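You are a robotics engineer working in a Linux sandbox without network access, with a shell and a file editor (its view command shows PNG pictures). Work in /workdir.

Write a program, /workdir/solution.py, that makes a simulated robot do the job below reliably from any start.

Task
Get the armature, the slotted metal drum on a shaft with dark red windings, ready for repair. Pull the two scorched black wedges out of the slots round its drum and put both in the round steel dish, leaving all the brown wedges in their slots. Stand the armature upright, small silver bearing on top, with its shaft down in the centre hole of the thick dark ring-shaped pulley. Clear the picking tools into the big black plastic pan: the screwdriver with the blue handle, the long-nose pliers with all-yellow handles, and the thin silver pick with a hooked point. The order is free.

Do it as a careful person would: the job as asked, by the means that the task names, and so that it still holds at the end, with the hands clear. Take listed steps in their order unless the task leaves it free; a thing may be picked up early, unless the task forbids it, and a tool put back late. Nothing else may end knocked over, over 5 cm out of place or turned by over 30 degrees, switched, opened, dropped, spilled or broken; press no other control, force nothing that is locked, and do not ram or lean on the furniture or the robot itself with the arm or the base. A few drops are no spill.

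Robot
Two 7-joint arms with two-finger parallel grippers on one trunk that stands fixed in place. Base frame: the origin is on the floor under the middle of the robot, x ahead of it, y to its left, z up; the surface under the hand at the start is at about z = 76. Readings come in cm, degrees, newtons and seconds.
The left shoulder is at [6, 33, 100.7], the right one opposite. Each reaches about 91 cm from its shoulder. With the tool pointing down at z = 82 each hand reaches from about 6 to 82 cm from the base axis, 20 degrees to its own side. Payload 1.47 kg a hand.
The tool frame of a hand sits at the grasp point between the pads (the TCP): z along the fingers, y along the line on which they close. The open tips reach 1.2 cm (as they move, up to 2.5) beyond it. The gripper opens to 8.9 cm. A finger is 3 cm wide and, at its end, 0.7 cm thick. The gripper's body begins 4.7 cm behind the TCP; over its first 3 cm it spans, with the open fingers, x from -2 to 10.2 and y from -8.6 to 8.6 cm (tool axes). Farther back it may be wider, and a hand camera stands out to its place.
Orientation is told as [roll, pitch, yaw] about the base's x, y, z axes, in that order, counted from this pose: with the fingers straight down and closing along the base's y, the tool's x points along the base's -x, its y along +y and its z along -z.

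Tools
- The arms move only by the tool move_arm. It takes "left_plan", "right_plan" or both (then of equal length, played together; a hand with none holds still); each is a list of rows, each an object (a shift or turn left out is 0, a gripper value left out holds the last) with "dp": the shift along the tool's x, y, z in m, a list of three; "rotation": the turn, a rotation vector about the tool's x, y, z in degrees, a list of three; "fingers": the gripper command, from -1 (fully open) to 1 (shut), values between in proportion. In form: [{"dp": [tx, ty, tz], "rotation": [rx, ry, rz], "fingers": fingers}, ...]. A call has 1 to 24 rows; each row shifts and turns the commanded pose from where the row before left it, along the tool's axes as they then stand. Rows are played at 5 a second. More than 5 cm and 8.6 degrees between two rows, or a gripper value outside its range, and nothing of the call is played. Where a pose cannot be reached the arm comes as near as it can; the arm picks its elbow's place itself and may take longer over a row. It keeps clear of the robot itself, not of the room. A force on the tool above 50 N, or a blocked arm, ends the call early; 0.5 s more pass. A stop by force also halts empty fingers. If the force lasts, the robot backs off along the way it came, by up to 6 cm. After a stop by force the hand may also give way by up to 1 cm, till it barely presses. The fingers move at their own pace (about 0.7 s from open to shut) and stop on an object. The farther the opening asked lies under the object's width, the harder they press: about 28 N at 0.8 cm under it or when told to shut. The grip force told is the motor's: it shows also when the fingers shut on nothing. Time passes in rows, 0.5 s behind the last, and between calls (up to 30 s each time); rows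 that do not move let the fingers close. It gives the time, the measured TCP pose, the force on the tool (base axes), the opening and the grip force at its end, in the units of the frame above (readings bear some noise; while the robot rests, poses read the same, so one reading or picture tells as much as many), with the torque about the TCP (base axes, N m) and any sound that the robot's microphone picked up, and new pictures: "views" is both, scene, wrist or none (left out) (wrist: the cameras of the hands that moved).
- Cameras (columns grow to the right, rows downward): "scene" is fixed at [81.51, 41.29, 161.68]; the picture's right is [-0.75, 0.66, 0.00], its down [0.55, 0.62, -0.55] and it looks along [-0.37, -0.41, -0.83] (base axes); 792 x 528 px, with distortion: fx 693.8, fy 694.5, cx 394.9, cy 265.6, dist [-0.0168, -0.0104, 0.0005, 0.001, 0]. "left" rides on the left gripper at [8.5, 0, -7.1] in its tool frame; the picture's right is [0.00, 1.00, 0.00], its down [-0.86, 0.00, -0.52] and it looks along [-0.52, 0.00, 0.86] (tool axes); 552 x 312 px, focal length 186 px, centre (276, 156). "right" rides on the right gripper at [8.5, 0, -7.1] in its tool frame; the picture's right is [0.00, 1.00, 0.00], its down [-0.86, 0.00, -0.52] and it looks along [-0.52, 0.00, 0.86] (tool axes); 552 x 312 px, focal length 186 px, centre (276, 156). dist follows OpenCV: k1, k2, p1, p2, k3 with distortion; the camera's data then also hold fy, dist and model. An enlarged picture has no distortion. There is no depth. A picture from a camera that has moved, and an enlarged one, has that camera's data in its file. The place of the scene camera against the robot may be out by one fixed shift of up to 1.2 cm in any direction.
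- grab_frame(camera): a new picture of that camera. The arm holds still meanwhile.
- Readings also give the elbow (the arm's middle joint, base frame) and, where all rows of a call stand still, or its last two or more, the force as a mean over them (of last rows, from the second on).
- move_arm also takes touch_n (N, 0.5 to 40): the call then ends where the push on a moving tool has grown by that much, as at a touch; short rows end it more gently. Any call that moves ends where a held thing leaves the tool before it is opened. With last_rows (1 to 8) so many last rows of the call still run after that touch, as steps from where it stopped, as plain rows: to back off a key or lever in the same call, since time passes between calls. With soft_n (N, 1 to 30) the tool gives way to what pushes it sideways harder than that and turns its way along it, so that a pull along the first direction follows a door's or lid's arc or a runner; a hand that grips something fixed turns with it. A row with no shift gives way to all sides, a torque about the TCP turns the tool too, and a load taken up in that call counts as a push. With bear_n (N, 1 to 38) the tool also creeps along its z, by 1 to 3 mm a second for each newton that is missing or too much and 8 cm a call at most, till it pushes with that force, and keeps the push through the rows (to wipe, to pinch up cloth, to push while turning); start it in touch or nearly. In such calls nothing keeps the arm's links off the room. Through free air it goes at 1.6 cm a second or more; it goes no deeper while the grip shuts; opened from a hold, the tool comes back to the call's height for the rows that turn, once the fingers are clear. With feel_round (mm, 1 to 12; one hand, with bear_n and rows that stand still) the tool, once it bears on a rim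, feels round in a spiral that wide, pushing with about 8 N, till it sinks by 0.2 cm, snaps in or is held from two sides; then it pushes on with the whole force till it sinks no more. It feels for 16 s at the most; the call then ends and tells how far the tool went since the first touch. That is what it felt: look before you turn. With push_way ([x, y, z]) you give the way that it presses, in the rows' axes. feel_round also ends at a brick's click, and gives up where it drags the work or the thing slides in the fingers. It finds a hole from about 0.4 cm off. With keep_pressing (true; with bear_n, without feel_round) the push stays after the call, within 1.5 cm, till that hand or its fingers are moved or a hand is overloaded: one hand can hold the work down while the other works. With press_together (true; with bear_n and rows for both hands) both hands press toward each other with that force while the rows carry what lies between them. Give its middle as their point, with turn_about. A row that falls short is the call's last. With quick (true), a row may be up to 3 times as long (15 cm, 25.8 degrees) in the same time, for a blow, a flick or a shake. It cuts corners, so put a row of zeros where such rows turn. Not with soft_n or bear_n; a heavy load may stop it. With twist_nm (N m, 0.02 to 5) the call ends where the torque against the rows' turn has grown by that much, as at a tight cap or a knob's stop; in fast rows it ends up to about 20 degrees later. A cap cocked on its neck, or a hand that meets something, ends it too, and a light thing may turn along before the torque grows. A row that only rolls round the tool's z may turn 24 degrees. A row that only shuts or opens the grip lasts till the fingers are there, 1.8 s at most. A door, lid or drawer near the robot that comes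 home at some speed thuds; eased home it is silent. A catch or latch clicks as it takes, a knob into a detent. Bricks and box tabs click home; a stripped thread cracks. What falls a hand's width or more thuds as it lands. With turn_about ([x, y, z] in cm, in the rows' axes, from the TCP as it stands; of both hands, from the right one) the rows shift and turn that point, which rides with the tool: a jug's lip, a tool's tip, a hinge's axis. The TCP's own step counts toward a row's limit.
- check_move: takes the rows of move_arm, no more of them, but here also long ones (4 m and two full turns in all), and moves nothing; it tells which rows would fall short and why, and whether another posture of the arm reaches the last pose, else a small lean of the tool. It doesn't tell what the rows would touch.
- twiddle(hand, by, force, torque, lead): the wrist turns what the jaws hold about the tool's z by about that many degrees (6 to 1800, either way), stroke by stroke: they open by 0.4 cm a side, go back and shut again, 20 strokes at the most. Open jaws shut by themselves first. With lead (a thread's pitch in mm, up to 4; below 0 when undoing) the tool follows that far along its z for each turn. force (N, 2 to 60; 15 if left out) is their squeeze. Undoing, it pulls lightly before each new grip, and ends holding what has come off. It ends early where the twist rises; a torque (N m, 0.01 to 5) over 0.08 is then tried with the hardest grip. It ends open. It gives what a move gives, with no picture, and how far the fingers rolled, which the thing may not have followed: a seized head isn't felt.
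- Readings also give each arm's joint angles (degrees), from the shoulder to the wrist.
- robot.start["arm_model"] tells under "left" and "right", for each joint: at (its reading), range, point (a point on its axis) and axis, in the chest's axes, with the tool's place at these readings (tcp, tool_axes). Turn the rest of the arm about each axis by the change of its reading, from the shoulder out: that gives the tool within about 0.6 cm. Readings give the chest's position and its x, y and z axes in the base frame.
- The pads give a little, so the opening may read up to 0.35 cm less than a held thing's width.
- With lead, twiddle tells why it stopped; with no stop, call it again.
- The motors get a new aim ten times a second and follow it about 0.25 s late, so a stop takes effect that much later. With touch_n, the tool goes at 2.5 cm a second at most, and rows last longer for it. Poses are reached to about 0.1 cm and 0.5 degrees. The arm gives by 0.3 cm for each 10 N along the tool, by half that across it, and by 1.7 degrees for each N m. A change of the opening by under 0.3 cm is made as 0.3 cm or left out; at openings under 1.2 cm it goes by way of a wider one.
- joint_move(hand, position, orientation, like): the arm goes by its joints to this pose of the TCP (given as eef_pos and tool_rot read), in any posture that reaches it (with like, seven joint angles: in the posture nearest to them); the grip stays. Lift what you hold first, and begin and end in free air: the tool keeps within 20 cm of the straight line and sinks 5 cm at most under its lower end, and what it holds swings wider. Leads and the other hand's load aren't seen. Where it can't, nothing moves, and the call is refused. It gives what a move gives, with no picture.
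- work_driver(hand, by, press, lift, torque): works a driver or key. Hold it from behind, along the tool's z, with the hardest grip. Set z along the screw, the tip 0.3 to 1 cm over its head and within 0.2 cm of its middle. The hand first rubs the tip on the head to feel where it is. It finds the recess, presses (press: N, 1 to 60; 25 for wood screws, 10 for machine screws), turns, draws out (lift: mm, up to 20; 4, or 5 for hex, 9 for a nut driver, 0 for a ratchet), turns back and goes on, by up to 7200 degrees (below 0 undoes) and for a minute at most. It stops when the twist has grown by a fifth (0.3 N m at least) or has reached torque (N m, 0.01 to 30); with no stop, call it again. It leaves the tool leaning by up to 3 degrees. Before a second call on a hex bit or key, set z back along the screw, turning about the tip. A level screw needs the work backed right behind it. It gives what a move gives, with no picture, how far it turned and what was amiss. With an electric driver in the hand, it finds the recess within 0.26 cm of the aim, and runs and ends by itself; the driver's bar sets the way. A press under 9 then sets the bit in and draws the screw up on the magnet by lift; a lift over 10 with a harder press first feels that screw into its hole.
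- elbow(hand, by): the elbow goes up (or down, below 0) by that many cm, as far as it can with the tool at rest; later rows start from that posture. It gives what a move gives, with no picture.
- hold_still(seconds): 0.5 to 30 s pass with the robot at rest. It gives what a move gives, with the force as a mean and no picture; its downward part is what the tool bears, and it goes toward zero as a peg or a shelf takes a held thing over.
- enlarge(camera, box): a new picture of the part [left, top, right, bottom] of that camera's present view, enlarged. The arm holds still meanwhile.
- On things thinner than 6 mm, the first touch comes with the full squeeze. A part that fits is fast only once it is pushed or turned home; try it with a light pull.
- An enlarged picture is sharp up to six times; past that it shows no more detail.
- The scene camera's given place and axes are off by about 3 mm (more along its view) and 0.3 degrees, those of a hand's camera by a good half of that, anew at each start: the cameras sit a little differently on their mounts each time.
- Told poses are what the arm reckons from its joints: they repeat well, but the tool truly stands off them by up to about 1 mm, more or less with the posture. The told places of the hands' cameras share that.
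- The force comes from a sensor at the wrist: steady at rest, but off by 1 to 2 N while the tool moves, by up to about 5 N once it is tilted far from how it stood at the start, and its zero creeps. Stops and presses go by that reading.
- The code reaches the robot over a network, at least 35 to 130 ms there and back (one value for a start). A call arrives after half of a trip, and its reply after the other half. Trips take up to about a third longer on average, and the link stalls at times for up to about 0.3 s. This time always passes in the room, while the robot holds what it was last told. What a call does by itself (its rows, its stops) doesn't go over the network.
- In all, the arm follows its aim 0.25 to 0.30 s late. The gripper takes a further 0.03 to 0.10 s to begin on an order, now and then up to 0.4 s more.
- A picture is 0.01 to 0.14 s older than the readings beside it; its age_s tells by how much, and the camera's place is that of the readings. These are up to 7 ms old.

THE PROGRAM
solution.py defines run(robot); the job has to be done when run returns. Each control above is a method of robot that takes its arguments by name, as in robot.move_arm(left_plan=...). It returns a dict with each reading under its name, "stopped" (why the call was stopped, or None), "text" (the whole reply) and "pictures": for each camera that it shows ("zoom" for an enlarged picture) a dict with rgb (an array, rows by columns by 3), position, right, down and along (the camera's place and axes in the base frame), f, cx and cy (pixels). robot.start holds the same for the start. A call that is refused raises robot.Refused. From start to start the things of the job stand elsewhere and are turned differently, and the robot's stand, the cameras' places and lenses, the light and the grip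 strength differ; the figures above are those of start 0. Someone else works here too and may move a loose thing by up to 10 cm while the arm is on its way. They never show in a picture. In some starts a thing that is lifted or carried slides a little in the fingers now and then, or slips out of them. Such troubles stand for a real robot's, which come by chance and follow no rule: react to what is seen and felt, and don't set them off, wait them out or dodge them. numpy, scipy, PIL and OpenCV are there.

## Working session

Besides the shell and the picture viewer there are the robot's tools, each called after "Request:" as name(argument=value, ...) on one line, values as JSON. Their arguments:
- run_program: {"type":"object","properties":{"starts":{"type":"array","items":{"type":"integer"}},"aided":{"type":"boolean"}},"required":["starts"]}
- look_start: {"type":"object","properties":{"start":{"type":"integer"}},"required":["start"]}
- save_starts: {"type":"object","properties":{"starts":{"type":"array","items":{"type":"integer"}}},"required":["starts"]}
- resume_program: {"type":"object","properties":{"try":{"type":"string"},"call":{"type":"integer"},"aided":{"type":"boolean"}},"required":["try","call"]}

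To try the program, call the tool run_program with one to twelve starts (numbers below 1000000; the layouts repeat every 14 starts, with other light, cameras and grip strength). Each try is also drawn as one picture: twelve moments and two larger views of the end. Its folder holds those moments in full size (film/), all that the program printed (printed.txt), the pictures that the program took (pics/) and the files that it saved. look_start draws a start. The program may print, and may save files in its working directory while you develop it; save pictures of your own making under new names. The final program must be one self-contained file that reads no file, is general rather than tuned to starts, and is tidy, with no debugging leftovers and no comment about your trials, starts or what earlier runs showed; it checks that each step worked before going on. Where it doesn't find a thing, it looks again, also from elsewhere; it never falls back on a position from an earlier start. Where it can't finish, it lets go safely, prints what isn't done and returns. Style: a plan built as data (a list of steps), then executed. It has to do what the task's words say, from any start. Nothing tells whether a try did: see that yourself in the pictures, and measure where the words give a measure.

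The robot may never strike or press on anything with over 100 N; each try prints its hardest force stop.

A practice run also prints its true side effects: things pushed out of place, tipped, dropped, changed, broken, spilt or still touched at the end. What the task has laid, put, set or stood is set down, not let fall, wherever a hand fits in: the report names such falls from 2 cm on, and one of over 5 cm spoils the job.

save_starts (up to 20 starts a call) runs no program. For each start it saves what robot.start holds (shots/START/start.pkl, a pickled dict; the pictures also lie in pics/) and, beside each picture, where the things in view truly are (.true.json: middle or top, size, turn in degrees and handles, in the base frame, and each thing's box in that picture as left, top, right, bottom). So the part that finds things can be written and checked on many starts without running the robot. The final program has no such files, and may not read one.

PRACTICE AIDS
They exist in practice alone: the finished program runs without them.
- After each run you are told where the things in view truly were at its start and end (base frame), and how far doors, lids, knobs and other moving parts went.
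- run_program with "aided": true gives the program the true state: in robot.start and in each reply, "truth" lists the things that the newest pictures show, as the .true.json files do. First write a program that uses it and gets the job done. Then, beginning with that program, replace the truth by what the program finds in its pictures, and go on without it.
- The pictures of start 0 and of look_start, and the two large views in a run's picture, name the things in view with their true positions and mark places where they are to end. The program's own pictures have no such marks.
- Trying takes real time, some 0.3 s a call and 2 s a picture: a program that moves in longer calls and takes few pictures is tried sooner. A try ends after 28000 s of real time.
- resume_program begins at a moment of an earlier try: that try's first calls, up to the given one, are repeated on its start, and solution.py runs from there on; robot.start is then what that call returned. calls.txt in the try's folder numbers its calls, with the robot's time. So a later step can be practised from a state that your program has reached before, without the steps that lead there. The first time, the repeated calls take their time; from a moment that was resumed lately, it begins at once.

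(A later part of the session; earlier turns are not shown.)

Request:
run_program(starts=[121,122,123,124], aided=true)

```text
start 121: the program ran to its end; ended at 676 s after 489 calls; force stops 0; side effects: wedge was dropped, not set down; scorched slot wedge was let fall 7 cm into its place; picture: runs/028_start121/film.png
truly, at the start (base frame, cm): scorched slot wedge middle [64.1, 5.1, 83.7], turned -132.0 degrees; steel parts dish middle [38.9, -19.1, 78.1], turned -174.0 degrees; scorched slot wedge middle [61.6, 7.0, 83.3], turned -132.0 degrees; armature middle [62.7, 5.2, 80.2], turned -132.0 degrees; pulley bore top [75.2, 8.1, 76.8], turned -90.0 degrees; screwdriver middle [67.0, -15.1, 77.8], turned 17.0 degrees; drain pan middle [29.0, 33.1, 78.9], turned -111.0 degrees; long nose pliers middle [69.5, -19.1, 77.0], turned 14.0 degrees; hook pick middle [59.7, 11.9, 76.9], turned -32.0 degrees; compressor shaft middle [57.6, 25.4, 87.8], turned to -0.0 degrees (shut 0.0, open 360.0); armature bearing middle [60.4, 2.6, 82.9], turned to -0.0 degrees (shut 0.0, open 360.0); socket wrench middle [53.4, 15.0, 76.8], turned 4.0 degrees; wire scrap middle [54.5, 3.4, 76.6], turned -82.0 degrees; deep socket middle [64.2, -4.5, 77.3], turned -129.0 degrees; extension bar middle [61.4, -0.6, 77.0], turned -164.0 degrees; long nose pliers handle middle [68.2, -17.8, 77.0], turned to 0.0 degrees (shut 0.0, open 32.0)
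truly, at the end (base frame, cm): scorched slot wedge middle [55.6, -5.8, 76.7], turned 93.0 degrees; steel parts dish middle [38.9, -19.1, 78.1], turned -174.0 degrees; armature middle [75.2, 7.8, 82.3], turned 30.0 degrees; screwdriver middle [67.0, -15.1, 77.8], turned 17.0 degrees; drain pan middle [29.0, 33.1, 78.9], turned -111.0 degrees; long nose pliers middle [69.5, -19.1, 77.0], turned 14.0 degrees; hook pick middle [59.7, 11.9, 76.9], turned -32.0 degrees
truly, parts that move: compressor shaft turns from 0 (shut) to 360 (open) degrees: -0 at the start, -0 to -0 on the way, -0 at the end; armature bearing turns from 0 (shut) to 360 (open) degrees: -0 at the start, -1.6 to -0 on the way, -1.6 at the end; long nose pliers handle turns from 0 (shut) to 32 (open) degrees: 0 at the start, 0 to 0 on the way, 0 at the end; puller tip slides from -50 (shut) to 20 (open) mm: -0 at the start, -0 to -0 on the way, -0 at the end; puller right jaw turns from -8 (shut) to 30 (open) degrees: -0 at the start, -0 to -0 on the way, -0 at the end; pulley bearing turns from 0 (shut) to 360 (open) degrees: -0 at the start, -0 to -0 on the way, 0 at the end; puller left jaw turns from -8 (shut) to 30 (open) degrees: -0 at the start, -0 to -0 on the way, -0 at the end
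Setback on the way to 'one scorched wedge lies in the dish': the wedge slipped out of the fingers.
Setback on the way to 'one scorched wedge lies in the dish': the fingers closed to 0.00 cm, not on something 0.3 cm wide.
Setback on the way to 'one scorched wedge lies in the dish': the fingers closed to 0.00 cm, not on something 0.3 cm wide.
Setback on the way to 'one scorched wedge lies in the dish': the fingers closed to 0.00 cm, not on something 0.3 cm wide.
Setback on the way to 'one scorched wedge lies in the dish': the fingers closed to 0.00 cm, not on something 0.3 cm wide.
Setback on the way to 'one scorched wedge lies in the dish': the fingers closed to 0.00 cm, not on something 0.3 cm wide.
Setback on the way to 'both scorched wedges lie in the dish': the fingers closed to 0.00 cm, not on something 0.3 cm wide.
Setback on the way to 'both scorched wedges lie in the dish': the wedge slipped out of the fingers.
Lost on the way to 'both scorched wedges lie in the dish': a wedge is nowhere to be seen.
Lost on the way to 'both scorched wedges still lie in the dish': a wedge is nowhere to be seen.
Lost on the way to 'both scorched wedges still lie in the dish': a wedge is nowhere to be seen.
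Lost on the way to 'both scorched wedges lie in the dish': a wedge is nowhere to be seen.
Lost on the way to 'both scorched wedges lie in the dish': a wedge is nowhere to be seen.
Lost on the way to 'both scorched wedges still lie in the dish': a wedge is nowhere to be seen.
Lost on the way to 'both scorched wedges still lie in the dish': a wedge is nowhere to be seen.
Not done: both scorched wedges lie in the dish; both scorched wedges still lie in the dish.

start 122: the program ran to its end; ended at 417 s after 337 calls; force stops 0; side effects: wedge was dropped, not set down; wedge was dropped, not set down; scorched slot wedge was let fall 8 cm into its place; scorched slot wedge was let fall 7 cm into its place; picture: runs/028_start122/film.png
truly, at the start (base frame, cm): scorched slot wedge middle [69.1, 10.2, 83.7], turned -132.0 degrees; steel parts dish middle [43.1, -28.2, 78.1], turned -20.0 degrees; scorched slot wedge middle [66.6, 12.0, 83.3], turned -132.0 degrees; armature middle [67.7, 10.2, 80.2], turned -132.0 degrees; pulley bore top [80.2, 13.1, 76.8], turned -90.0 degrees; screwdriver middle [72.0, -10.1, 77.8], turned 17.0 degrees; drain pan middle [36.2, 40.8, 78.9], turned -50.0 degrees; long nose pliers middle [74.5, -14.1, 77.0], turned 14.0 degrees; hook pick middle [64.7, 16.9, 76.9], turned -32.0 degrees; compressor shaft middle [62.6, 30.4, 87.8], turned to -0.0 degrees (shut 0.0, open 360.0); socket wrench middle [58.4, 20.0, 76.8], turned 4.0 degrees; armature bearing middle [65.4, 7.6, 82.9], turned to -0.0 degrees (shut 0.0, open 360.0); compressor middle [63.0, 31.1, 82.0], turned -90.0 degrees; wire scrap middle [59.5, 8.4, 76.6], turned -82.0 degrees; cold chisel middle [67.9, 23.4, 77.0], turned 1.0 degrees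; extension bar middle [66.4, 4.4, 77.0], turned -164.0 degrees
truly, at the end (base frame, cm): scorched slot wedge middle [70.7, 9.6, 77.5], turned 27.0 degrees; steel parts dish middle [43.1, -28.2, 78.1], turned -20.0 degrees; armature middle [80.6, 13.1, 82.3], turned 28.0 degrees; screwdriver middle [72.0, -10.1, 77.8], turned 17.0 degrees; drain pan middle [36.2, 40.8, 78.9], turned -50.0 degrees; long nose pliers middle [74.5, -14.1, 77.0], turned 14.0 degrees; hook pick middle [64.7, 16.9, 76.9], turned -32.0 degrees
truly, parts that move: compressor shaft turns from 0 (shut) to 360 (open) degrees: -0 at the start, -0 to -0 on the way, -0 at the end; armature bearing turns from 0 (shut) to 360 (open) degrees: -0 at the start, -0.1 to 2.4 on the way, 2.4 at the end; long nose pliers handle turns from 0 (shut) to 32 (open) degrees: 0 at the start, 0 to 0 on the way, 0 at the end; puller tip slides from -50 (shut) to 20 (open) mm: -0 at the start, -0 to -0 on the way, -0 at the end; puller right jaw turns from -8 (shut) to 30 (open) degrees: -0 at the start, -0 to -0 on the way, -0 at the end; pulley bearing turns from 0 (shut) to 360 (open) degrees: -0 at the start, -0 to -0 on the way, -0 at the end; puller left jaw turns from -8 (shut) to 30 (open) degrees: -0 at the start, -0 to -0 on the way, -0 at the end
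Setback on the way to 'one scorched wedge lies in the dish': the wedge slipped out of the fingers.
Setback on the way to 'both scorched wedges lie in the dish': the wedge slipped out of the fingers.
Lost on the way to 'both scorched wedges lie in the dish': a wedge is nowhere to be seen.
Lost on the way to 'both scorched wedges lie in the dish': a wedge is nowhere to be seen.
Lost on the way to 'both scorched wedges still lie in the dish': a wedge is nowhere to be seen.
Lost on the way to 'both scorched wedges still lie in the dish': a wedge is nowhere to be seen.
Lost on the way to 'both scorched wedges lie in the dish': a wedge is nowhere to be seen.
Lost on the way to 'both scorched wedges lie in the dish': a wedge is nowhere to be seen.
Lost on the way to 'both scorched wedges still lie in the dish': a wedge is nowhere to be seen.
Lost on the way to 'both scorched wedges still lie in the dish': a wedge is nowhere to be seen.
Not done: both scorched wedges lie in the dish; both scorched wedges still lie in the dish.

start 123: the program ran to its end; ended at 379 s after 225 calls; force stops 0; side effects: none; picture: runs/028_start123/film.png
truly, at the start (base frame, cm): scorched slot wedge middle [69.1, 0.1, 83.7], turned -132.0 degrees; steel parts dish middle [40.1, -37.0, 78.1], turned 112.0 degrees; scorched slot wedge middle [66.6, 2.0, 83.3], turned -132.0 degrees; armature middle [67.7, 0.2, 80.2], turned -132.0 degrees; pulley bore top [80.2, 3.1, 76.8], turned -90.0 degrees; screwdriver middle [72.0, -20.1, 77.8], turned 17.0 degrees; drain pan middle [35.0, -7.5, 78.9], turned -60.0 degrees; long nose pliers middle [74.5, -24.1, 77.0], turned 14.0 degrees; hook pick middle [64.7, 6.9, 76.9], turned -32.0 degrees; compressor shaft middle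 [62.6, 20.4, 87.8], turned to -0.0 degrees (shut 0.0, open 360.0); socket wrench middle [58.4, 10.0, 76.8], turned 4.0 degrees; compressor middle [63.0, 21.1, 82.0], turned -90.0 degrees; armature bearing middle [65.4, -2.4, 82.9], turned to -0.0 degrees (shut 0.0, open 360.0); wire scrap middle [59.5, -1.6, 76.6], turned -82.0 degrees; cold chisel middle [67.9, 13.3, 77.0], turned 1.0 degrees; slot wedge middle [70.4, 0.2, 82.4], turned -132.0 degrees
truly, at the end (base frame, cm): scorched slot wedge middle [39.8, -35.3, 77.6], turned 46.0 degrees; steel parts dish middle [40.1, -37.0, 78.1], turned 112.0 degrees; scorched slot wedge middle [40.1, -39.4, 77.6], turned 45.0 degrees; armature middle [80.5, 3.2, 82.3], turned 28.0 degrees; screwdriver middle [72.0, -20.1, 77.8], turned 17.0 degrees; drain pan middle [35.0, -7.5, 78.9], turned -60.0 degrees; long nose pliers middle [74.5, -24.1, 77.0], turned 14.0 degrees; hook pick middle [64.7, 6.9, 76.9], turned -32.0 degrees
truly, parts that move: compressor shaft turns from 0 (shut) to 360 (open) degrees: -0 at the start, -0 to -0 on the way, -0 at the end; armature bearing turns from 0 (shut) to 360 (open) degrees: -0 at the start, -0.2 to -0 on the way, -0.1 at the end; long nose pliers handle turns from 0 (shut) to 32 (open) degrees: 0 at the start, 0 to 0 on the way, 0 at the end; puller tip slides from -50 (shut) to 20 (open) mm: -0 at the start, -0 to -0 on the way, -0 at the end; puller right jaw turns from -8 (shut) to 30 (open) degrees: -0 at the start, -0 to -0 on the way, -0 at the end; pulley bearing turns from 0 (shut) to 360 (open) degrees: -0 at the start, -0 to -0 on the way, -0 at the end; puller left jaw turns from -8 (shut) to 30 (open) degrees: -0 at the start, -0 to -0 on the way, -0 at the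 end
Setback on the way to 'one scorched wedge lies in the dish': the wedge slipped out of the fingers.
Setback on the way to 'both scorched wedges lie in the dish': the wedge slipped out of the fingers.
The job is done.

start 124: the program ran to its end; ended at 938 s after 528 calls; force stops 0; side effects: none; picture: runs/028_start124/film.png
truly, at the start (base frame, cm): scorched slot wedge middle [64.1, 0.1, 83.7], turned -132.0 degrees; steel parts dish middle [32.1, -38.9, 78.1], turned 85.0 degrees; scorched slot wedge middle [61.6, 2.0, 83.3], turned -132.0 degrees; armature middle [62.7, 0.2, 80.2], turned -132.0 degrees; pulley bore top [75.2, 3.1, 76.8], turned -90.0 degrees; screwdriver middle [67.0, -20.1, 77.8], turned 17.0 degrees; drain pan middle [33.7, 6.3, 78.9], turned -72.0 degrees; long nose pliers middle [69.5, -24.1, 77.0], turned 14.0 degrees; hook pick middle [59.7, 6.9, 76.9], turned -32.0 degrees; compressor shaft middle [57.6, 20.4, 87.8], turned to -0.0 degrees (shut 0.0, open 360.0); socket wrench middle [53.4, 10.0, 76.8], turned 4.0 degrees; compressor middle [58.0, 21.1, 82.0], turned -90.0 degrees; armature bearing middle [60.4, -2.4, 82.9], turned to -0.0 degrees (shut 0.0, open 360.0); wire scrap middle [54.5, -1.6, 76.6], turned -82.0 degrees; extension bar middle [61.4, -5.6, 77.0], turned -164.0 degrees; deep socket middle [64.2, -9.5, 77.3], turned -129.0 degrees
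truly, at the end (base frame, cm): scorched slot wedge middle [31.8, -36.7, 77.6], turned -1.0 degrees; steel parts dish middle [32.1, -38.9, 78.1], turned 85.0 degrees; scorched slot wedge middle [32.1, -41.2, 77.5], turned 135.0 degrees; armature middle [75.0, 3.0, 82.3], turned 26.0 degrees; screwdriver middle [67.0, -20.1, 77.8], turned 17.0 degrees; drain pan middle [33.7, 6.3, 78.9], turned -72.0 degrees; long nose pliers middle [69.5, -24.1, 77.0], turned 14.0 degrees; hook pick middle [59.7, 6.9, 76.9], turned -32.0 degrees
truly, parts that move: compressor shaft turns from 0 (shut) to 360 (open) degrees: -0 at the start, -0 to -0 on the way, -0 at the end; armature bearing turns from 0 (shut) to 360 (open) degrees: -0 at the start, -1.2 to 2.6 on the way, 2.4 at the end; long nose pliers handle turns from 0 (shut) to 32 (open) degrees: 0 at the start, 0 to 0 on the way, 0 at the end; puller tip slides from -50 (shut) to 20 (open) mm: -0 at the start, -0 to -0 on the way, -0 at the end; puller right jaw turns from -8 (shut) to 30 (open) degrees: -0 at the start, -0 to -0 on the way, -0 at the end; pulley bearing turns from 0 (shut) to 360 (open) degrees: -0 at the start, -0 to -0 on the way, 0 at the end; puller left jaw turns from -8 (shut) to 30 (open) degrees: -0 at the start, -0 to -0 on the way, -0 at the end
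Setback on the way to 'one scorched wedge lies in the dish': the wedge slipped out of the fingers.
Setback on the way to 'one scorched wedge lies in the dish': the fingers closed to 0.00 cm, not on something 0.3 cm wide.
Setback on the way to 'one scorched wedge lies in the dish': the fingers closed to 0.00 cm, not on something 0.3 cm wide.
Setback on the way to 'one scorched wedge lies in the dish': the fingers closed to 0.00 cm, not on something 0.3 cm wide.
Setback on the way to 'one scorched wedge lies in the dish': the fingers closed to 0.00 cm, not on something 0.3 cm wide.
Setback on the way to 'one scorched wedge lies in the dish': the wedge slipped out of the fingers.
Setback on the way to 'both scorched wedges lie in the dish': the fingers closed to 0.00 cm, not on something 0.3 cm wide.
Setback on the way to 'both scorched wedges lie in the dish': the fingers closed to 0.00 cm, not on something 0.3 cm wide.
Setback on the way to 'both scorched wedges lie in the dish': the fingers closed to 0.00 cm, not on something 0.3 cm wide.
Setback on the way to 'both scorched wedges lie in the dish': the fingers closed to 0.00 cm, not on something 0.3 cm wide.
Setback on the way to 'both scorched wedges lie in the dish': the fingers closed to 0.00 cm, not on something 0.3 cm wide.
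Setback on the way to 'both scorched wedges lie in the dish': the wedge slipped out of the fingers.
Setback on the way to 'both scorched wedges still lie in the dish': the fingers closed to 0.00 cm, not on something 0.3 cm wide.
Setback on the way to 'both scorched wedges still lie in the dish': the wedge slipped out of the fingers.
The job is done.
```

```bash
cd /workdir; ls; ls src dev; wc -l src/*.py; cat build.sh
```

```text
build.sh
dev
pics
runs
shots
solution.py
src
start0
dev:
base.py
dbg.py
drop_arm.py
drops.py
drops2.py
drops3.py
ed.py
eyes_truth.py
kin.py
lg.sh
load.py
margins.py
mont.py
old_job.py
probe.py
pv.py
reach.py
refuse.py
show.py
stress.py
stress_w.py
surveys.py
t1.py
t2.py
t3.py
t4.py
weval.py
wset.py
wv.py

src:
a_geom.py
b_kin.py
c_rig.py
d_vision.py
e_armature.py
f_routes.py
g_eyes.py
h_job.py
i_plan.py
  133 src/a_geom.py
  121 src/b_kin.py
  168 src/c_rig.py
  337 src/d_vision.py
  178 src/e_armature.py
  244 src/f_routes.py
  293 src/g_eyes.py
  334 src/h_job.py
   47 src/i_plan.py
 1855 total
#!/bin/sh
# ./build.sh        -> final program;  ./build.sh dev [extra.py] -> with the probe
cd /workdir; cat src/[a-z]_*.py > solution.py
[ "$1" = dev ] && cat dev/probe.py $2 >> solution.py
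python3 -c "import ast;ast.parse(open('solution.py').read())" && wc -l solution.py
```

```bash
cd /workdir; cat src/h_job.py
```

```text
# --------------------------------------------------------------------------- the work

ARMATURE_WEIGHT = 5.0
LANES = {"screwdriver": (0.0, 1.2), "pliers": (1.8, -3.0), "pick": (0.0, 4.4)}     # along and across the pan

Load = namedtuple("Load", "name hand width trail")      # the trail leads from where the thing can be put back


def berths(name, holder, occupied):
    """The poses in which a thing's middle may be laid in the pan or the dish."""
    if name == "wedge":
        spot = at_height(holder.p, DISH_FLOOR) + 2.2 * heading(-90 + 180 * occupied)
        return [Pose(spot, turn(UP, yaw)) for yaw in range(0, 360, 45)]
    R = turn(UP, wrap(azimuth_of(holder.R[:, 0]) - 45, 180) + 45)
    along, across = LANES[name]
    lane = at_height(holder.p, TABLE + 0.4) + across * R[:, 1]
    return [Pose(lane + along * way[:, 0], way) for way in (R, rolled(R))]


class Job:
    """The checks and actions that the steps of the plan are made of."""

    def __init__(self, robot):
        self.rig = Rig(robot)
        self.eyes = Eyes(self.rig)
        self.load = None
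        self.tried = []             # the ways begun so far; a new try prefers another
        self.pulled = 0             # wedges that are out of their slots,
        self.in_dish = 0            # and that were last seen in the dish
        self.tried_slots = []       # directions from the armature's axis in which the fingers have been at work
        self.mishaps = []           # where a wedge may lie loose, the latest place first

    # ----- shared moves

    def begin(self, topic, routes):
        """Bring a hand to the start of the best route, with the other one out of the way."""
        def repeats(route):
            return self.tried.count((topic, route.hand, route.detail[:-1]))

        routes = [route._replace(cost=route.cost + 3 * repeats(route)) for route in routes]
        route = self.rig.begin(routes, lambda route: self.rig.park(OTHER[route.hand]))
        self.tried.append((topic, route.hand, route.detail[:-1]))
        return route

    def feel(self, hand, pose, force=3.0, step=0.3):
        """Creep to a pose; gives how far short of it a touch ended the move."""
        self.rig.slide(hand, [pose], step=step, swing=3.0, touch_n=force)
        return float(np.linalg.norm(self.rig.pose(hand).p - pose.p))

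    def approach(self, hand, pose):
        if self.feel(hand, pose, 4.0, 1.5) > 1.0:
            raise Setback("the hand met something on its way")

    def clasp(self, hand, width, slack):
        got = self.rig.set_opening(hand, 0)
        if abs(got - width) > slack:
            self.rig.set_opening(hand, got + 1.2)
            raise Setback(f"the fingers closed to {got:.2f} cm, not on something {width} cm wide")
        return got

    def note_whereabouts(self):
        """Remember that the load has come down below the hand."""
        below = level(self.rig.pose(self.load.hand).p, TABLE)
        self.eyes.known[self.load.name] = below
        if self.load.name in ("wedge", "armature"):
            self.mishaps.insert(0, below.p)

    def check_hold(self, stopped):
        name, hand, width, _ = self.load
        if "left the tool" in (stopped or "") or self.rig.opening(hand) < 0.6 * width - 0.03:
            self.note_whereabouts()
            self.load = None
            raise Setback(f"the {name} slipped out of the fingers")

    def carry(self, poses, step=2.5):
        hand = self.load.hand
        stopped = self.rig.slide(hand, poses, step=step)
        self.check_hold(stopped)
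        if stopped or not self.rig.is_at(hand, poses[-1], within=1.0):
            self.load.trail.extend(poses[:np.argmin([distance(pose, self.rig.pose(hand)) for pose in poses])])
            raise Setback(f"the carry fell short: {stopped or 'out of reach'}")
        self.load.trail.extend(poses)

    def lower(self, depth, force):
        """Take the load down till it rests, about depth lower; gives by how much it came to rest too high."""
        start = self.rig.pose(self.load.hand)
        self.check_hold(self.rig.slide(self.load.hand, [shifted(start, -(depth + 1.2) * UP)], step=0.35, touch_n=force))
        return depth - start.p[2] + self.rig.pose(self.load.hand).p[2]

    def let_go(self, hand, spread):
        self.rig.set_opening(hand, min(FULL_OPENING, self.rig.opening(hand) + spread))
        self.load = None

    def put_back(self):
        """Take the load back the way it came, and set it down."""
        hand, trail = self.load.hand, self.load.trail
        self.rig.slide(hand, trail[:0:-1], step=1.5, swing=6.0, touch_n=10.0)
        here = self.rig.pose(hand)
        self.feel(hand, Pose(at_height(here.p, TABLE + 1.5), here.R), 3.0)
        self.note_whereabouts()
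        self.let_go(hand, 1.3)

    def withdraw(self):
        """Put down what is still held, and bring both hands up clear of everything."""
        if self.load:
            self.put_back()
        for hand in SIDE:
            here = self.rig.pose(hand)
            if here.p[2] < CRUISE - 1:
                if self.rig.is_gripping(hand):
                    self.let_go(hand, 1.6)
                away = unit(UP - here.R[:, 2]) if here.R[2, 2] < -0.8 else -here.R[:, 2]
                self.rig.slide(hand, [shifted(here, 7 * away)], step=1.5)
                self.rig.rise(hand)

    def lay_in(self, holder, berth):
        """Set the load down at the berth that it has been brought over, following the holder if that has moved."""
        name, hand = self.load.name, self.load.hand
        for _ in range(3 if holder else 0):
            options = berths(name, self.eyes.follow(holder, hand), self.in_dish)
            before, berth = berth, max(options, key=lambda option: option.R[:, 0] @ berth.R[:, 0])
            if flat_distance(before.p, berth.p) < 0.5:
                break
            self.carry([carried(self.rig.pose(hand), before, berth)])
        too_high = self.lower(CARRY - berth.p[2], 1.5 if name == "wedge" else 4.0)
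        if too_high > 1.8 and name == "wedge":      # so light a touch may be the wavering of the force sensor
            too_high = self.lower(too_high, 2.5)
        if not -1.1 < too_high < 2.8:
            self.eyes.known.pop(holder, None)
            raise Setback(f"the {name} did not come down where it should")
        if name == "wedge" and not holder:
            self.note_whereabouts()
        self.let_go(hand, 1.4 if name == "wedge" else 0.9)
        self.eyes.known[name] = Pose(berth.p - GRIPS[name].middle * berth.R[:, 0], berth.R)

    # ----- things that lie flat

    def pinch(self, name, hand, grasp, station, floor):
        """Feel down to the bench on both sides of a thing, and shut the fingers on it."""
        rig, grip = self.rig, GRIPS[name]
        width, lever = grip.widths[station], abs(grip.stations[station]) + FINGER_WIDTH / 2
        opening = rig.set_opening(hand, width + grip.spread + lever * np.radians(self.eyes.gapes.get(name, 0)))
        growth = tip_reach(width) - tip_reach(opening)
        on_mat = backed(grasp, -growth)
        self.approach(hand, shifted(on_mat, 3.5 * UP))
        self.feel(hand, shifted(on_mat, -0.9 * UP))
        if MAT + rig.pose(hand).p[2] - on_mat.p[2] > floor + grip.highest:
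            raise Setback(f"the fingers did not get down beside the {name}")
        rig.slide(hand, [shifted(backed(rig.pose(hand), growth), -grip.press * UP)])
        self.load = Load(name, hand, self.clasp(hand, width, grip.slack), [rig.pose(hand)])

    def fetch(self, name, holder):
        """Pick a thing up and lay it in the holder, or half way there if no one hand reaches both."""
        rig, eyes = self.rig, self.eyes
        thing, places = eyes.known[name], berths(name, eyes.recall(holder), self.in_dish)
        dish, armature = eyes.recall("dish"), eyes.known.get("armature")
        try:
            route = self.begin(name, fetch_routes(rig, name, thing, places, dish, armature))
        except OutOfReach:
            holder, spot = None, eyes.bare_spot()
            places = [Pose(spot, turn(UP, yaw)) for yaw in (0, 180)]
            route = self.begin(name, fetch_routes(rig, name, thing, places, dish, armature))
        hand, how = route.hand, route.detail
        berth = max(places, key=lambda place: place.R[:, 0] @ turn(UP, how.yaw) @ thing.R[:, 0])

        rig.set_opening(hand, FULL_OPENING)
        self.approach(hand, route.poses[1])
        seen = eyes.confirm(name, hand)
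        swivel = wrap(azimuth_of(seen.R[:, 0]) - azimuth_of(thing.R[:, 0]), SHAPES[name].period)
        if has_moved(thing, seen) or abs(swivel) > 15:
            raise Setback(f"the {name} has been moved")
        thing = Pose(seen.p, turn(UP, swivel) @ thing.R)
        grasp = flat_grasp(name, thing, how)
        floor = DISH_FLOOR if flat_distance(grasp.p, dish.p) < extent("dish") - 1 else TABLE
        self.pinch(name, hand, grasp, how.station, floor)
        self.carry(flat_carry(name, thing, rig.pose(hand), berth, how.yaw - swivel, dish))
        self.lay_in(holder, berth)

    def tool_is_in_pan(self, name):
        tool, pan = self.eyes.find(name), self.eyes.recall("pan")
        if flat_distance(tool.p, pan.p) < 25:
            pan = self.eyes.find("pan")
        along, across, _ = (tool.p + GRIPS[name].middle * tool.R[:, 0] - pan.p) @ pan.R
        return abs(along) < 9.5 and abs(across) < 6.8

    def clear_tool(self, name):
        self.fetch(name, "pan")

    # ----- the armature

    def seated(self):
        """The pose of the armature in its seat, where it was seen last."""
        return level(self.eyes.known["armature"].p, SEATED)

    def armature_stands(self):
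        return self.eyes.is_in_pulley(self.eyes.find("armature"))

    def take_armature(self, route):
        """Grip the armature by its drum and see that it comes up; gives where it lay and the grasp."""
        rig, hand = self.rig, route.hand
        rig.set_opening(hand, FULL_OPENING)
        self.approach(hand, route.poses[1])
        armature = self.eyes.armature_at(hand, self.eyes.known["armature"], 0.3)
        if has_moved(self.eyes.known["armature"], armature):
            raise Setback("the armature has been moved")
        grasp = drum_grasp(armature, route.detail)
        self.approach(hand, backed(grasp, 5.5))
        unladen = rig.rest(hand)
        if self.feel(hand, grasp) > 0.6:
            raise Setback("the fingers met something on the way down")
        self.load = Load("armature", hand, self.clasp(hand, 2 * DRUM_RADIUS, 0.4), [grasp])
        self.tried_slots, self.eyes.overview = [], []
        self.carry([shifted(grasp, 0.9 * UP)], step=0.3)
        if (unladen - rig.rest(hand))[2] < 0.65 * ARMATURE_WEIGHT:
            raise Setback("the armature slid in the fingers instead of coming up")
        return armature, grasp

    def right_armature(self):
        """Lay the armature down again in the open, in a way from which it can be stood."""
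        pulley = self.eyes.recall("pulley")
        route = self.begin("righting", righting_routes(self.rig, self.eyes.known["armature"], pulley))
        armature, grasp = self.take_armature(route)
        self.carry(tipping_carry(self.rig.arms[route.hand], armature, grasp, pulley, route.detail))
        held = carried(armature, grasp, self.rig.pose(route.hand))
        self.lower(held.p[2] - LYING, 4.0)
        self.let_go(route.hand, FULL_OPENING)
        self.eyes.known["armature"] = Pose(at_height(held.p, LYING), held.R)

    def turn_armature(self, out):
        """Turn the seated armature so that the slot at `out` faces the hands, or as far as one grip goes."""
        route = self.begin("turning", turning_routes(self.rig, self.seated(), self.eyes.known["pulley"], out))
        self.carry(turning_carry(*self.take_armature(route), route.detail.yaw))
        self.lower(0.9, 4.0)
        self.let_go(route.hand, FULL_OPENING)

    def stand_armature(self):
        rig, eyes = self.rig, self.eyes
        if eyes.known["armature"].R[2, 2] < -0.3:
            return self.right_armature()
        wedges, pulley = eyes.wedges(2 - self.pulled), eyes.recall("pulley")
        try:
            route = self.begin("armature", stand_routes(rig, eyes.known["armature"], pulley, wedges))
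        except OutOfReach:
            return self.right_armature()
        hand = route.hand
        armature, grasp = self.take_armature(route)
        self.carry(tipping_carry(rig.arms[hand], armature, grasp, pulley, route.detail))

        pulley = eyes.follow("pulley", hand)
        here = rig.pose(hand)
        held = eyes.armature_at(hand, carried(armature, grasp, here), 1.5)
        held = Pose(held.p, frame(held.R[:, 2], -here.R[:, 2]))
        above = carried(here, held, Pose(at_height(pulley.p, OVER_PULLEY), frame(UP, held.R[:, 0])))
        self.carry([Pose(at_height(here.p, above.p[2]), above.R), above])
        if not -1.1 < self.lower(OVER_PULLEY - SEATED, 4.0) < 1.2:
            eyes.known.pop("pulley")
            raise Setback("the shaft missed the hole")
        self.let_go(hand, FULL_OPENING)
        eyes.known["armature"] = level(pulley.p, SEATED)

    # ----- the wedges

    def dish_holds(self, count):
        if self.pulled >= count:
            self.in_dish = min(self.pulled, self.eyes.wedges_in_dish())
        return self.in_dish >= count

    def loose_wedge(self):
        """Whether a wedge lies loose at the place of some mishap."""
        return any(self.eyes.loose_wedge(place) for place in self.mishaps[:3])

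    def clear_wedge(self, _count):
        """Bring one more wedge to the dish: one that has fallen, else one from its slot."""
        if self.pulled > self.in_dish and self.loose_wedge():
            return self.fetch("wedge", "dish")
        if self.pulled == 2:
            raise Lost("a wedge is nowhere to be seen")
        if not self.armature_stands():
            return self.stand_armature()
        wedges = self.eyes.wedges(1, self.tried_slots)
        if wedges:
            try:
                return self.pull_wedge(wedges[0])
            except OutOfReach:
                self.withdraw()
        elif self.pulled == self.in_dish and self.loose_wedge():
            self.pulled += 1
            return self.fetch("wedge", "dish")
        self.turn_armature(wedges[0] if wedges else heading(WEDGES_FACE + 150))

    def steady(self, hand, other_heading):
        """Take the armature by its bearing, if that is within reach, nudging it toward the middle of the pulley."""
        seat = level(0.4 * self.seated().p + 0.6 * self.eyes.known["pulley"].p, SEATED)
        try:
            route = self.rig.begin(steady_routes(self.rig, hand, seat, other_heading))
        except OutOfReach:
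            return
        self.rig.set_opening(hand, 4.4)
        self.approach(hand, route.poses[1])
        if self.feel(hand, route.poses[2]) > 0.8:
            raise Setback("the fingers met something on the way to the bearing")
        self.clasp(hand, 2.4, 0.45)

    def pull_wedge(self, out):
        rig, eyes = self.rig, self.eyes
        berth = berths("wedge", eyes.recall("dish"), self.in_dish)[0]
        route = self.begin("pull", pull_routes(rig, self.seated(), unit(out * [1, 1, 0]), berth.p))
        hand = route.hand
        rig.set_opening(hand, FULL_OPENING)
        self.approach(hand, route.poses[1])
        self.steady(OTHER[hand], azimuth_of(-out))
        self.tried_slots.append(out)
        slots = eyes.slots_from(hand, 30)
        if not slots or slots[0].score < 0.6 * SURE_OF_WEDGE:
            raise Setback("the wedge is not where it seemed to be")
        out = unit(slots[0].way * [1, 1, 0])
        grasp = wedge_grasp(self.seated(), out, route.detail)
        rig.set_opening(hand, 1.7)
        self.approach(hand, backed(grasp, 1.6))
        self.feel(hand, backed(grasp, -0.8), 1.5, 0.2)
        rig.slide(hand, [backed(rig.pose(hand), 0.14)])
        width = self.clasp(hand, 0.25, 0.19)

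        way = wedge_carry(rig.pose(hand), out, berth.p, route.poses[-1].R)
        rig.slide(hand, way[:1], step=0.2)
        if rig.opening(hand) < 0.5 * width:
            self.mishaps.insert(0, rig.pose(hand).p + 4 * out)
            raise Setback("the fingers slid off the wedge")
        self.pulled, self.load = self.pulled + 1, Load("wedge", hand, width, [])
        self.carry(way[1:])
        self.load.trail.clear()
        self.lay_in("dish", berth)
```

```bash
cd /workdir; cat src/g_eyes.py src/i_plan.py
```

```text
# --------------------------------------------------------------------------- looking

BALL = unit([np.roll((0, a, b), k) for a in (-1, 1) for b in (-1.62, 1.62) for k in range(3)])
MIDDLE_OF_BENCH = np.array([52.0, 0.0, TABLE])
SURVEYS = [[(34, 26), (64, 20)], [(44, 38), (58, 6), (30, 8)]]     # places to look down from, on each hand's side
ASIDES = np.array([(0, 0, 0), (-8, 0, 0), (0, -9, 0), (0, 9, 0)])   # a new search looks from elsewhere, for glare
SURE_OF_ARMATURE, SURE_OF_WEDGE = 0.37, 0.5
NOTHING = Sighting(0.0, None)

Slot = namedtuple("Slot", "score way")


def finger_screens(pose, opening):
    inner, tip = opening / 2 - 0.1, tip_reach(opening) + 0.1
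    outline = [(0, tip), (1, tip), (0, tip - 4), (3.6, tip - 4), (4.2, -4.7), (0, -4.7)]
    clouds = [[(x, s * (inner + y), z) for x in (-1.7, 1.7) for y, z in outline] for s in (-1, 1)]
    clouds.append([(x, y, -4.7) for x in (-2, 2.4) for y in (-9, 9)])
    return [pose.p + np.array(cloud) @ pose.R.T for cloud in clouds]


def looking_down(eye, azimuth, tilt=0.0):
    """The pose of a hand whose camera is at eye and looks down, tipped by tilt toward azimuth."""
    R = leaning(azimuth, CAMERA_LEAN + tilt)
    return Pose(eye - R @ CAMERA_IN_TOOL, R)


def has_moved(before, after):
    return flat_distance(before.p, after.p) > 2.0


class Eyes:
    """Finds things with the cameras and remembers where each was seen last."""

    def __init__(self, rig):
        self.rig, self.known, self.gapes, self.overview = rig, {}, {}, []
        self.vain_searches = Counter()
        self.first = dict(rig.robot.start["pictures"])
        self.first_poses = {hand: rig.pose(hand) for hand in SIDE}

    # ----- pictures

    def screens(self, camera, subject=None):
        """What hides the scene from a camera: the fingers, the arms, and a load unless the picture is of that."""
        clouds = []
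        for hand, arm in self.rig.arms.items():
            pose, opening = self.rig.pose(hand), self.rig.opening(hand)
            clouds += finger_screens(pose, opening)
            if self.rig.is_gripping(hand) and (subject is None or np.linalg.norm(subject - pose.p) > 6):
                clouds.append(pose.p + 0.7 * opening * BALL)
            if hand != camera:
                centres, radii = arm.balls(self.rig.posture(hand))
                clouds += [centre + 0.85 * radius * BALL for centre, radius in zip(centres[0, :-1], radii)]
        return clouds

    def frame(self, camera, subject=None):
        return View(self.rig.call("grab_frame", camera=camera)["pictures"][camera], self.screens(camera, subject))

    def zoom(self, camera, centre, radius):
        """A picture enlarged so far that it just holds a ball of this radius."""
        lens, size = View(self.first[camera]), np.array(self.first[camera]["rgb"].shape[1::-1])
        point = centre
        if camera in SIDE:      # the lens stands where the hand stood in its first picture
            point = carried(Pose(centre, np.eye(3)), self.rig.pose(camera), self.first_poses[camera]).p
        corners = np.clip(lens.project(point + radius * 1.15 * BALL), 0, size)
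        part = np.clip(np.max(np.ptp(corners, axis=0) / size), 1 / 6, 1)
        if part > 0.9:
            return self.frame(camera, centre)
        corner = np.clip((corners.min(axis=0) + corners.max(axis=0) - part * size) / 2, 0, size - part * size)
        box = np.concatenate([corner, corner + part * size]).round(1).tolist()
        reply = self.rig.call("enlarge", camera=camera, box=box)
        return View(reply["pictures"]["zoom"], self.screens(camera, centre))

    def bring_camera(self, routes):
        """Begin the best of the routes, with the other hand out of the way; gives the hand."""
        route = self.rig.begin(routes, self.rig.make_room)
        self.rig.set_opening(route.hand, FULL_OPENING)
        return route.hand

    def look_down_on(self, point):
        routes = []
        for hand, aside, short in itertools.product(SIDE, (0, -25, 25, -60, 60), (4, 10, 18, -6)):
            azimuth = azimuth_of(point - self.rig.arms[hand].shoulder) + aside
            eye = at_height(point, CRUISE + 11) - short * heading(azimuth)
            pose = looking_down(eye, azimuth, short - 4)
            if short <= 4 and self.rig.is_at(hand, pose, within=5, turned=12):
                return hand
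            crossing = max(0.0, -SIDE[hand] * point[1] - 5) / 3
            way = flat_distance(self.rig.pose(hand).p, point) / 15
            routes.append(Route(hand, [pose], abs(short - 4) + abs(aside) / 8 + crossing + way))
        return self.bring_camera(routes)

    def survey(self, round_):
        """Picture the whole bench from above; the second round does it from other places and with the scene camera."""
        self.overview = []
        for hand in SIDE:
            self.rig.park(hand)
        if round_:
            self.overview.append(self.frame("scene"))
        for hand, side in SIDE.items():
            for x, y in SURVEYS[round_]:
                poses = [looking_down(np.array([x, side * y, CRUISE + 13]), side * aside) for aside in (0, -25, 25)]
                self.bring_camera([Route(hand, [pose], 2 * k) for k, pose in enumerate(poses)])
                self.overview.append(self.frame(hand))

    # ----- things

    @staticmethod
    def candidates(name, views, centre, radius, count):
        if name == "armature":
            return [s.pose for s in spot_windings(views, centre, radius, count) if s.score > 0.08]
        if name == "wedge":
            return [s.pose for view in views for s in spot_wedges(view, at_height(centre, MAT), radius)][:count]
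        spares = 9 * count if SHAPES[name].tells else 0
        sightings = [s for s in spot_flat(name, views, centre, radius, count + spares) if s.score > 0.2]
        if SHAPES[name].tells:
            sightings = best_first(measure_flat(name, views, s.pose) for s in sightings)
        return [s.pose for s in sightings[:count]]

    def examine(self, name, camera, guess):
        """Take a close look at a place; gives what fits the thing best there."""
        if name == "armature":
            view = self.zoom(camera, guess.p, 8.0)
            fit = pose_armature(view, spot_windings([view], guess.p, 5, 1)[0].pose.p)
            return fit._replace(score=fit.score * FAIR_FIT / SURE_OF_ARMATURE)
        centre = at_height(guess.p, SHAPES[name].height)
        view = self.zoom(camera, centre, extent(name) + 2)
        if name == "wedge":
            return (spot_wedges(view, centre, 2) + [NOTHING])[0]
        return best_flat(name, view, centre, 3)

    def watch(self, name, camera, guess):
        """Look for a thing at and round a place without moving; gives what fits it best."""
        best = self.examine(name, camera, guess)
        if best.score < CLEAR_FIT or has_moved(guess, best.pose):
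            for other in self.candidates(name, [self.frame(camera)], guess.p, 22, 3):
                best = best_first([best, self.examine(name, camera, other)])[0]
                if best.score >= CLEAR_FIT:
                    break
        return best

    def triangulate(self, name, guess, above):
        """Look at a place from two sides. A look-alike of another height seems to shift, and counts for nothing."""
        one, other = (self.examine(name, self.look_down_on(above + 10 * heading(by)), guess) for by in (90, -90))
        if flat_distance(one.pose.p, other.pose.p) > 0.7:
            return NOTHING
        return Sighting((one.score + other.score) / 2, Pose((one.pose.p + other.pose.p) / 2, one.pose.R))

    def visit(self, name, guess, aside):
        """Bring a camera over a place, or so far aside of it; gives what fits the thing best there."""
        try:
            if name == "pulley":
                return self.triangulate(name, guess, guess.p + aside)
            return self.watch(name, self.look_down_on(guess.p + aside), guess)
        except OutOfReach:
            return NOTHING

    def accept(self, name, sighting):
        """Remember a sighting if it is good enough; gives whether it is."""
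        if sighting.score >= FAIR_FIT:
            self.known[name], self.gapes[name] = sighting.pose, sighting.gape
        return sighting.score >= FAIR_FIT

    def searches(self, name):
        """Lists of places to look for a thing: where it was seen last, then the likeliest in ever fresher surveys."""
        if name in self.known:
            yield [self.known[name]]
            del self.known[name]
        for round_ in ([None] if self.overview else []) + [0, 1]:
            if round_ is not None:
                self.survey(round_)
            yield self.candidates(name, self.overview, MIDDLE_OF_BENCH, 56, 3)

    def find(self, name):
        """The pose of a thing, from a fresh look at it from above. A fit that is only fair has to beat its rivals."""
        for guesses, aside in zip(self.searches(name), ASIDES) if self.vain_searches[name] < 2 else ():
            best = NOTHING
            for guess in guesses:
                if best.score < CLEAR_FIT:
                    best = best_first([best, self.visit(name, guess, aside)])[0]
            if self.accept(name, best):
                return best.pose
        self.vain_searches[name] += 1
        raise Lost(f"the {name} is nowhere to be seen")

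    def recall(self, name):
        return self.known[name] if name in self.known else self.find(name)

    def confirm(self, name, hand):
        """The pose of a thing that the hand has come near."""
        if not any(self.accept(name, self.watch(name, camera, self.known[name])) for camera in (hand, "scene")):
            raise Setback(f"the {name} is no longer where it was")
        return self.known[name]

    def follow(self, name, hand):
        """The pose of the thing that a load is about to be put in: the known one, unless it is clearly elsewhere."""
        for camera in (hand, "scene"):
            known = self.known[name]
            score, pose, _ = best_flat(name, self.frame(camera), known.p, 12)
            if has_moved(known, pose) and score >= CLEAR_FIT:
                self.known[name] = pose
            if not has_moved(self.known[name], pose) and score >= 0.75 * FAIR_FIT:
                break
        return self.known[name]

    def is_in_pulley(self, armature):
        """Whether the armature stands at the height of its seat, in the middle of the pulley."""
        if not is_at_seat_height(armature):
            return False
        rim = best_flat("pulley's rim", self.zoom(self.look_down_on(armature.p), armature.p, 8), armature.p, 1.3)
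        if rim.score >= 0.85 * FAIR_FIT:
            self.known["pulley"] = rim.pose
        return "pulley" in self.known and not has_moved(self.known["pulley"], armature)

    def armature_at(self, camera, guess, give):
        """The pose of the armature if it is about at guess."""
        sighting = measure_armature(self.zoom(camera, guess.p + guess.R[:, 2], 6.5), guess, give)
        if sighting.score < 0.85 * SURE_OF_ARMATURE:
            raise Setback("the armature is not where it should be")
        return sighting.pose

    def slots_from(self, hand, within):
        """The slots within an angle of a hand's camera: how clearly a wedge sticks out of each, and its direction."""
        known = self.known["armature"]
        guess, give = (level(known.p, SEATED), 0.12) if is_at_seat_height(known) else (known, 0.3)
        armature = self.known["armature"] = self.armature_at(hand, guess, give)
        eye = self.rig.pose(hand).p + self.rig.pose(hand).R @ CAMERA_IN_TOOL
        R = frame(armature.R[:, 2], eye - armature.p)
        directions, signs = wedge_signs(self.zoom(hand, armature.p + R @ [3.2, 0, 0.7], 2.6), armature)
        in_front = directions @ R[:, 0] > np.cos(np.radians(within))
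        return best_first(map(Slot, signs[in_front], directions[in_front]))

    def look_across(self, armature, side):
        """Bring a camera to where it sees a side of the armature well, at a slant to its axis."""
        routes = []
        for hand, aside, slant in itertools.product(SIDE, (0, -15, 15), (50, 62, 42)):
            back = frame(armature.R[:, 2], side) @ turn(UP, aside) @ turn([0, 1, 0], slant)[:, 2]
            eye = armature.p + back * (CRUISE + 9 - armature.p[2]) / max(back[2], 0.55)
            tilt = np.degrees(np.arccos(back[2]))
            azimuth = azimuth_of(-back if tilt > 20 else eye - self.rig.arms[hand].shoulder)
            pose = looking_down(at_height(eye, CRUISE + 11), azimuth, max(0.0, tilt - 25))
            routes.append(Route(hand, [pose], abs(aside) / 5 + abs(slant - 50) / 5))
        return self.bring_camera(routes)

    def wedges(self, wanted, empty=()):
        """Directions to the scorched wedges that stick out of the armature; looks round it till enough are seen.

        Slots at which the fingers have closed on nothing count for less."""
        armature, found = self.known["armature"], []
        sides = [heading(WEDGES_FACE + by) for by in (24, -24, 70, -70, -115)] if stands(armature) else [UP]
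        for side in sides:
            if len(found) >= wanted:
                break
            try:
                slots = self.slots_from(self.look_across(armature, side), 32 if stands(armature) else 42)
            except Setback:
                continue
            for score, way in slots:
                doubt = 0.2 * sum(way @ other > 0.985 for other in empty)
                if score - doubt >= SURE_OF_WEDGE and all(way @ other < 0.93 for other in found):
                    found.append(way)
        return found[:wanted]

    def wedges_in_dish(self):
        floor = at_height(self.find("dish").p, DISH_FLOOR)
        return count_wedges(self.zoom(self.look_down_on(floor), floor, 7), floor, 5.4)

    def loose_wedge(self, near):
        """Whether a wedge lies loose about there."""
        hand = self.look_down_on(near)
        ahead = heading(azimuth_of(self.rig.pose(hand).R[:, 0]))
        for along, across in ((0, 0), (-8, 0), (8, 0), (0, -14), (0, 14)):
            tile = at_height(near, MAT) + along * ahead + across * np.cross(UP, ahead)
            for guess in self.candidates("wedge", [self.zoom(hand, tile, 5)], tile, 9, 3):
                score, pose, _ = self.examine("wedge", hand, guess)
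                if score >= FAIR_FIT:
                    self.known["wedge"] = pose
                    return True
        return False

    def bare_spot(self):
        """A wide empty place on the bench that both hands reach."""
        between = np.array([40.0, 0.0, TABLE])
        patch = Patch([self.frame(self.look_down_on(between))], level(between, TABLE), 32, 2)
        light = patch.maps["light"]
        bare = (patch.clear == 0) | (np.abs(light - np.percentile(light[patch.clear > 0], 70)) < 0.3)
        room = cv2.distanceTransform(bare.astype(np.uint8), cv2.DIST_L2, 5) / patch.scale
        for name in ("dish", "pan"):
            middle = at_height(self.recall(name).p, TABLE)
            room = np.minimum(room, np.linalg.norm(patch.points - middle, axis=-1) - extent(name))
        worth = np.minimum(room, 12) - 0.1 * np.linalg.norm(patch.points - between, axis=-1)
        return patch.points[peaks(patch.within(worth.astype(np.float32), 16), 1, 1)[0]]


# --------------------------------------------------------------------------- the plan

Step = namedtuple("Step", "goal check action arguments")
PLAN = [
    Step("the armature stands upright in the pulley", Job.armature_stands, Job.stand_armature, ()),
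    Step("one scorched wedge lies in the dish", Job.dish_holds, Job.clear_wedge, (1,)),
    Step("both scorched wedges lie in the dish", Job.dish_holds, Job.clear_wedge, (2,)),
    Step("the pick lies in the pan", Job.tool_is_in_pan, Job.clear_tool, ("pick",)),
    Step("the screwdriver lies in the pan", Job.tool_is_in_pan, Job.clear_tool, ("screwdriver",)),
    Step("the pliers lie in the pan", Job.tool_is_in_pan, Job.clear_tool, ("pliers",)),
    Step("both scorched wedges still lie in the dish", Job.dish_holds, Job.clear_wedge, (2,)),
    Step("the armature still stands in the pulley", Job.armature_stands, Job.stand_armature, ()),
]
TRIES, PASSES = 6, 2
FAULTS = (Setback, LookupError, ValueError, cv2.error)      # a fit can break down on a picture that shows too little


def carry_out(job, step):
    """Act till the step's check holds; gives whether it does."""
    tries = 0
    while tries <= TRIES:
        try:
            if step.check(job, *step.arguments):
                return True
            if tries < TRIES:
                step.action(job, *step.arguments)
        except FAULTS as fault:
            print(f"{type(fault).__name__} on the way to '{step.goal}': {fault}.")
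            tries += 2 * isinstance(fault, Lost)
        with suppress(Setback):
            job.withdraw()
        tries += 1
    return False


def run(robot):
    job = Job(robot)
    for _ in range(PASSES):
        undone = [step for step in PLAN if not carry_out(job, step)]
        if not undone:
            break
    for hand in SIDE:
        with suppress(Setback):
            job.rig.park(hand)
    print("Not done: " + "; ".join(step.goal for step in undone) + "." if undone else "The job is done.")
```

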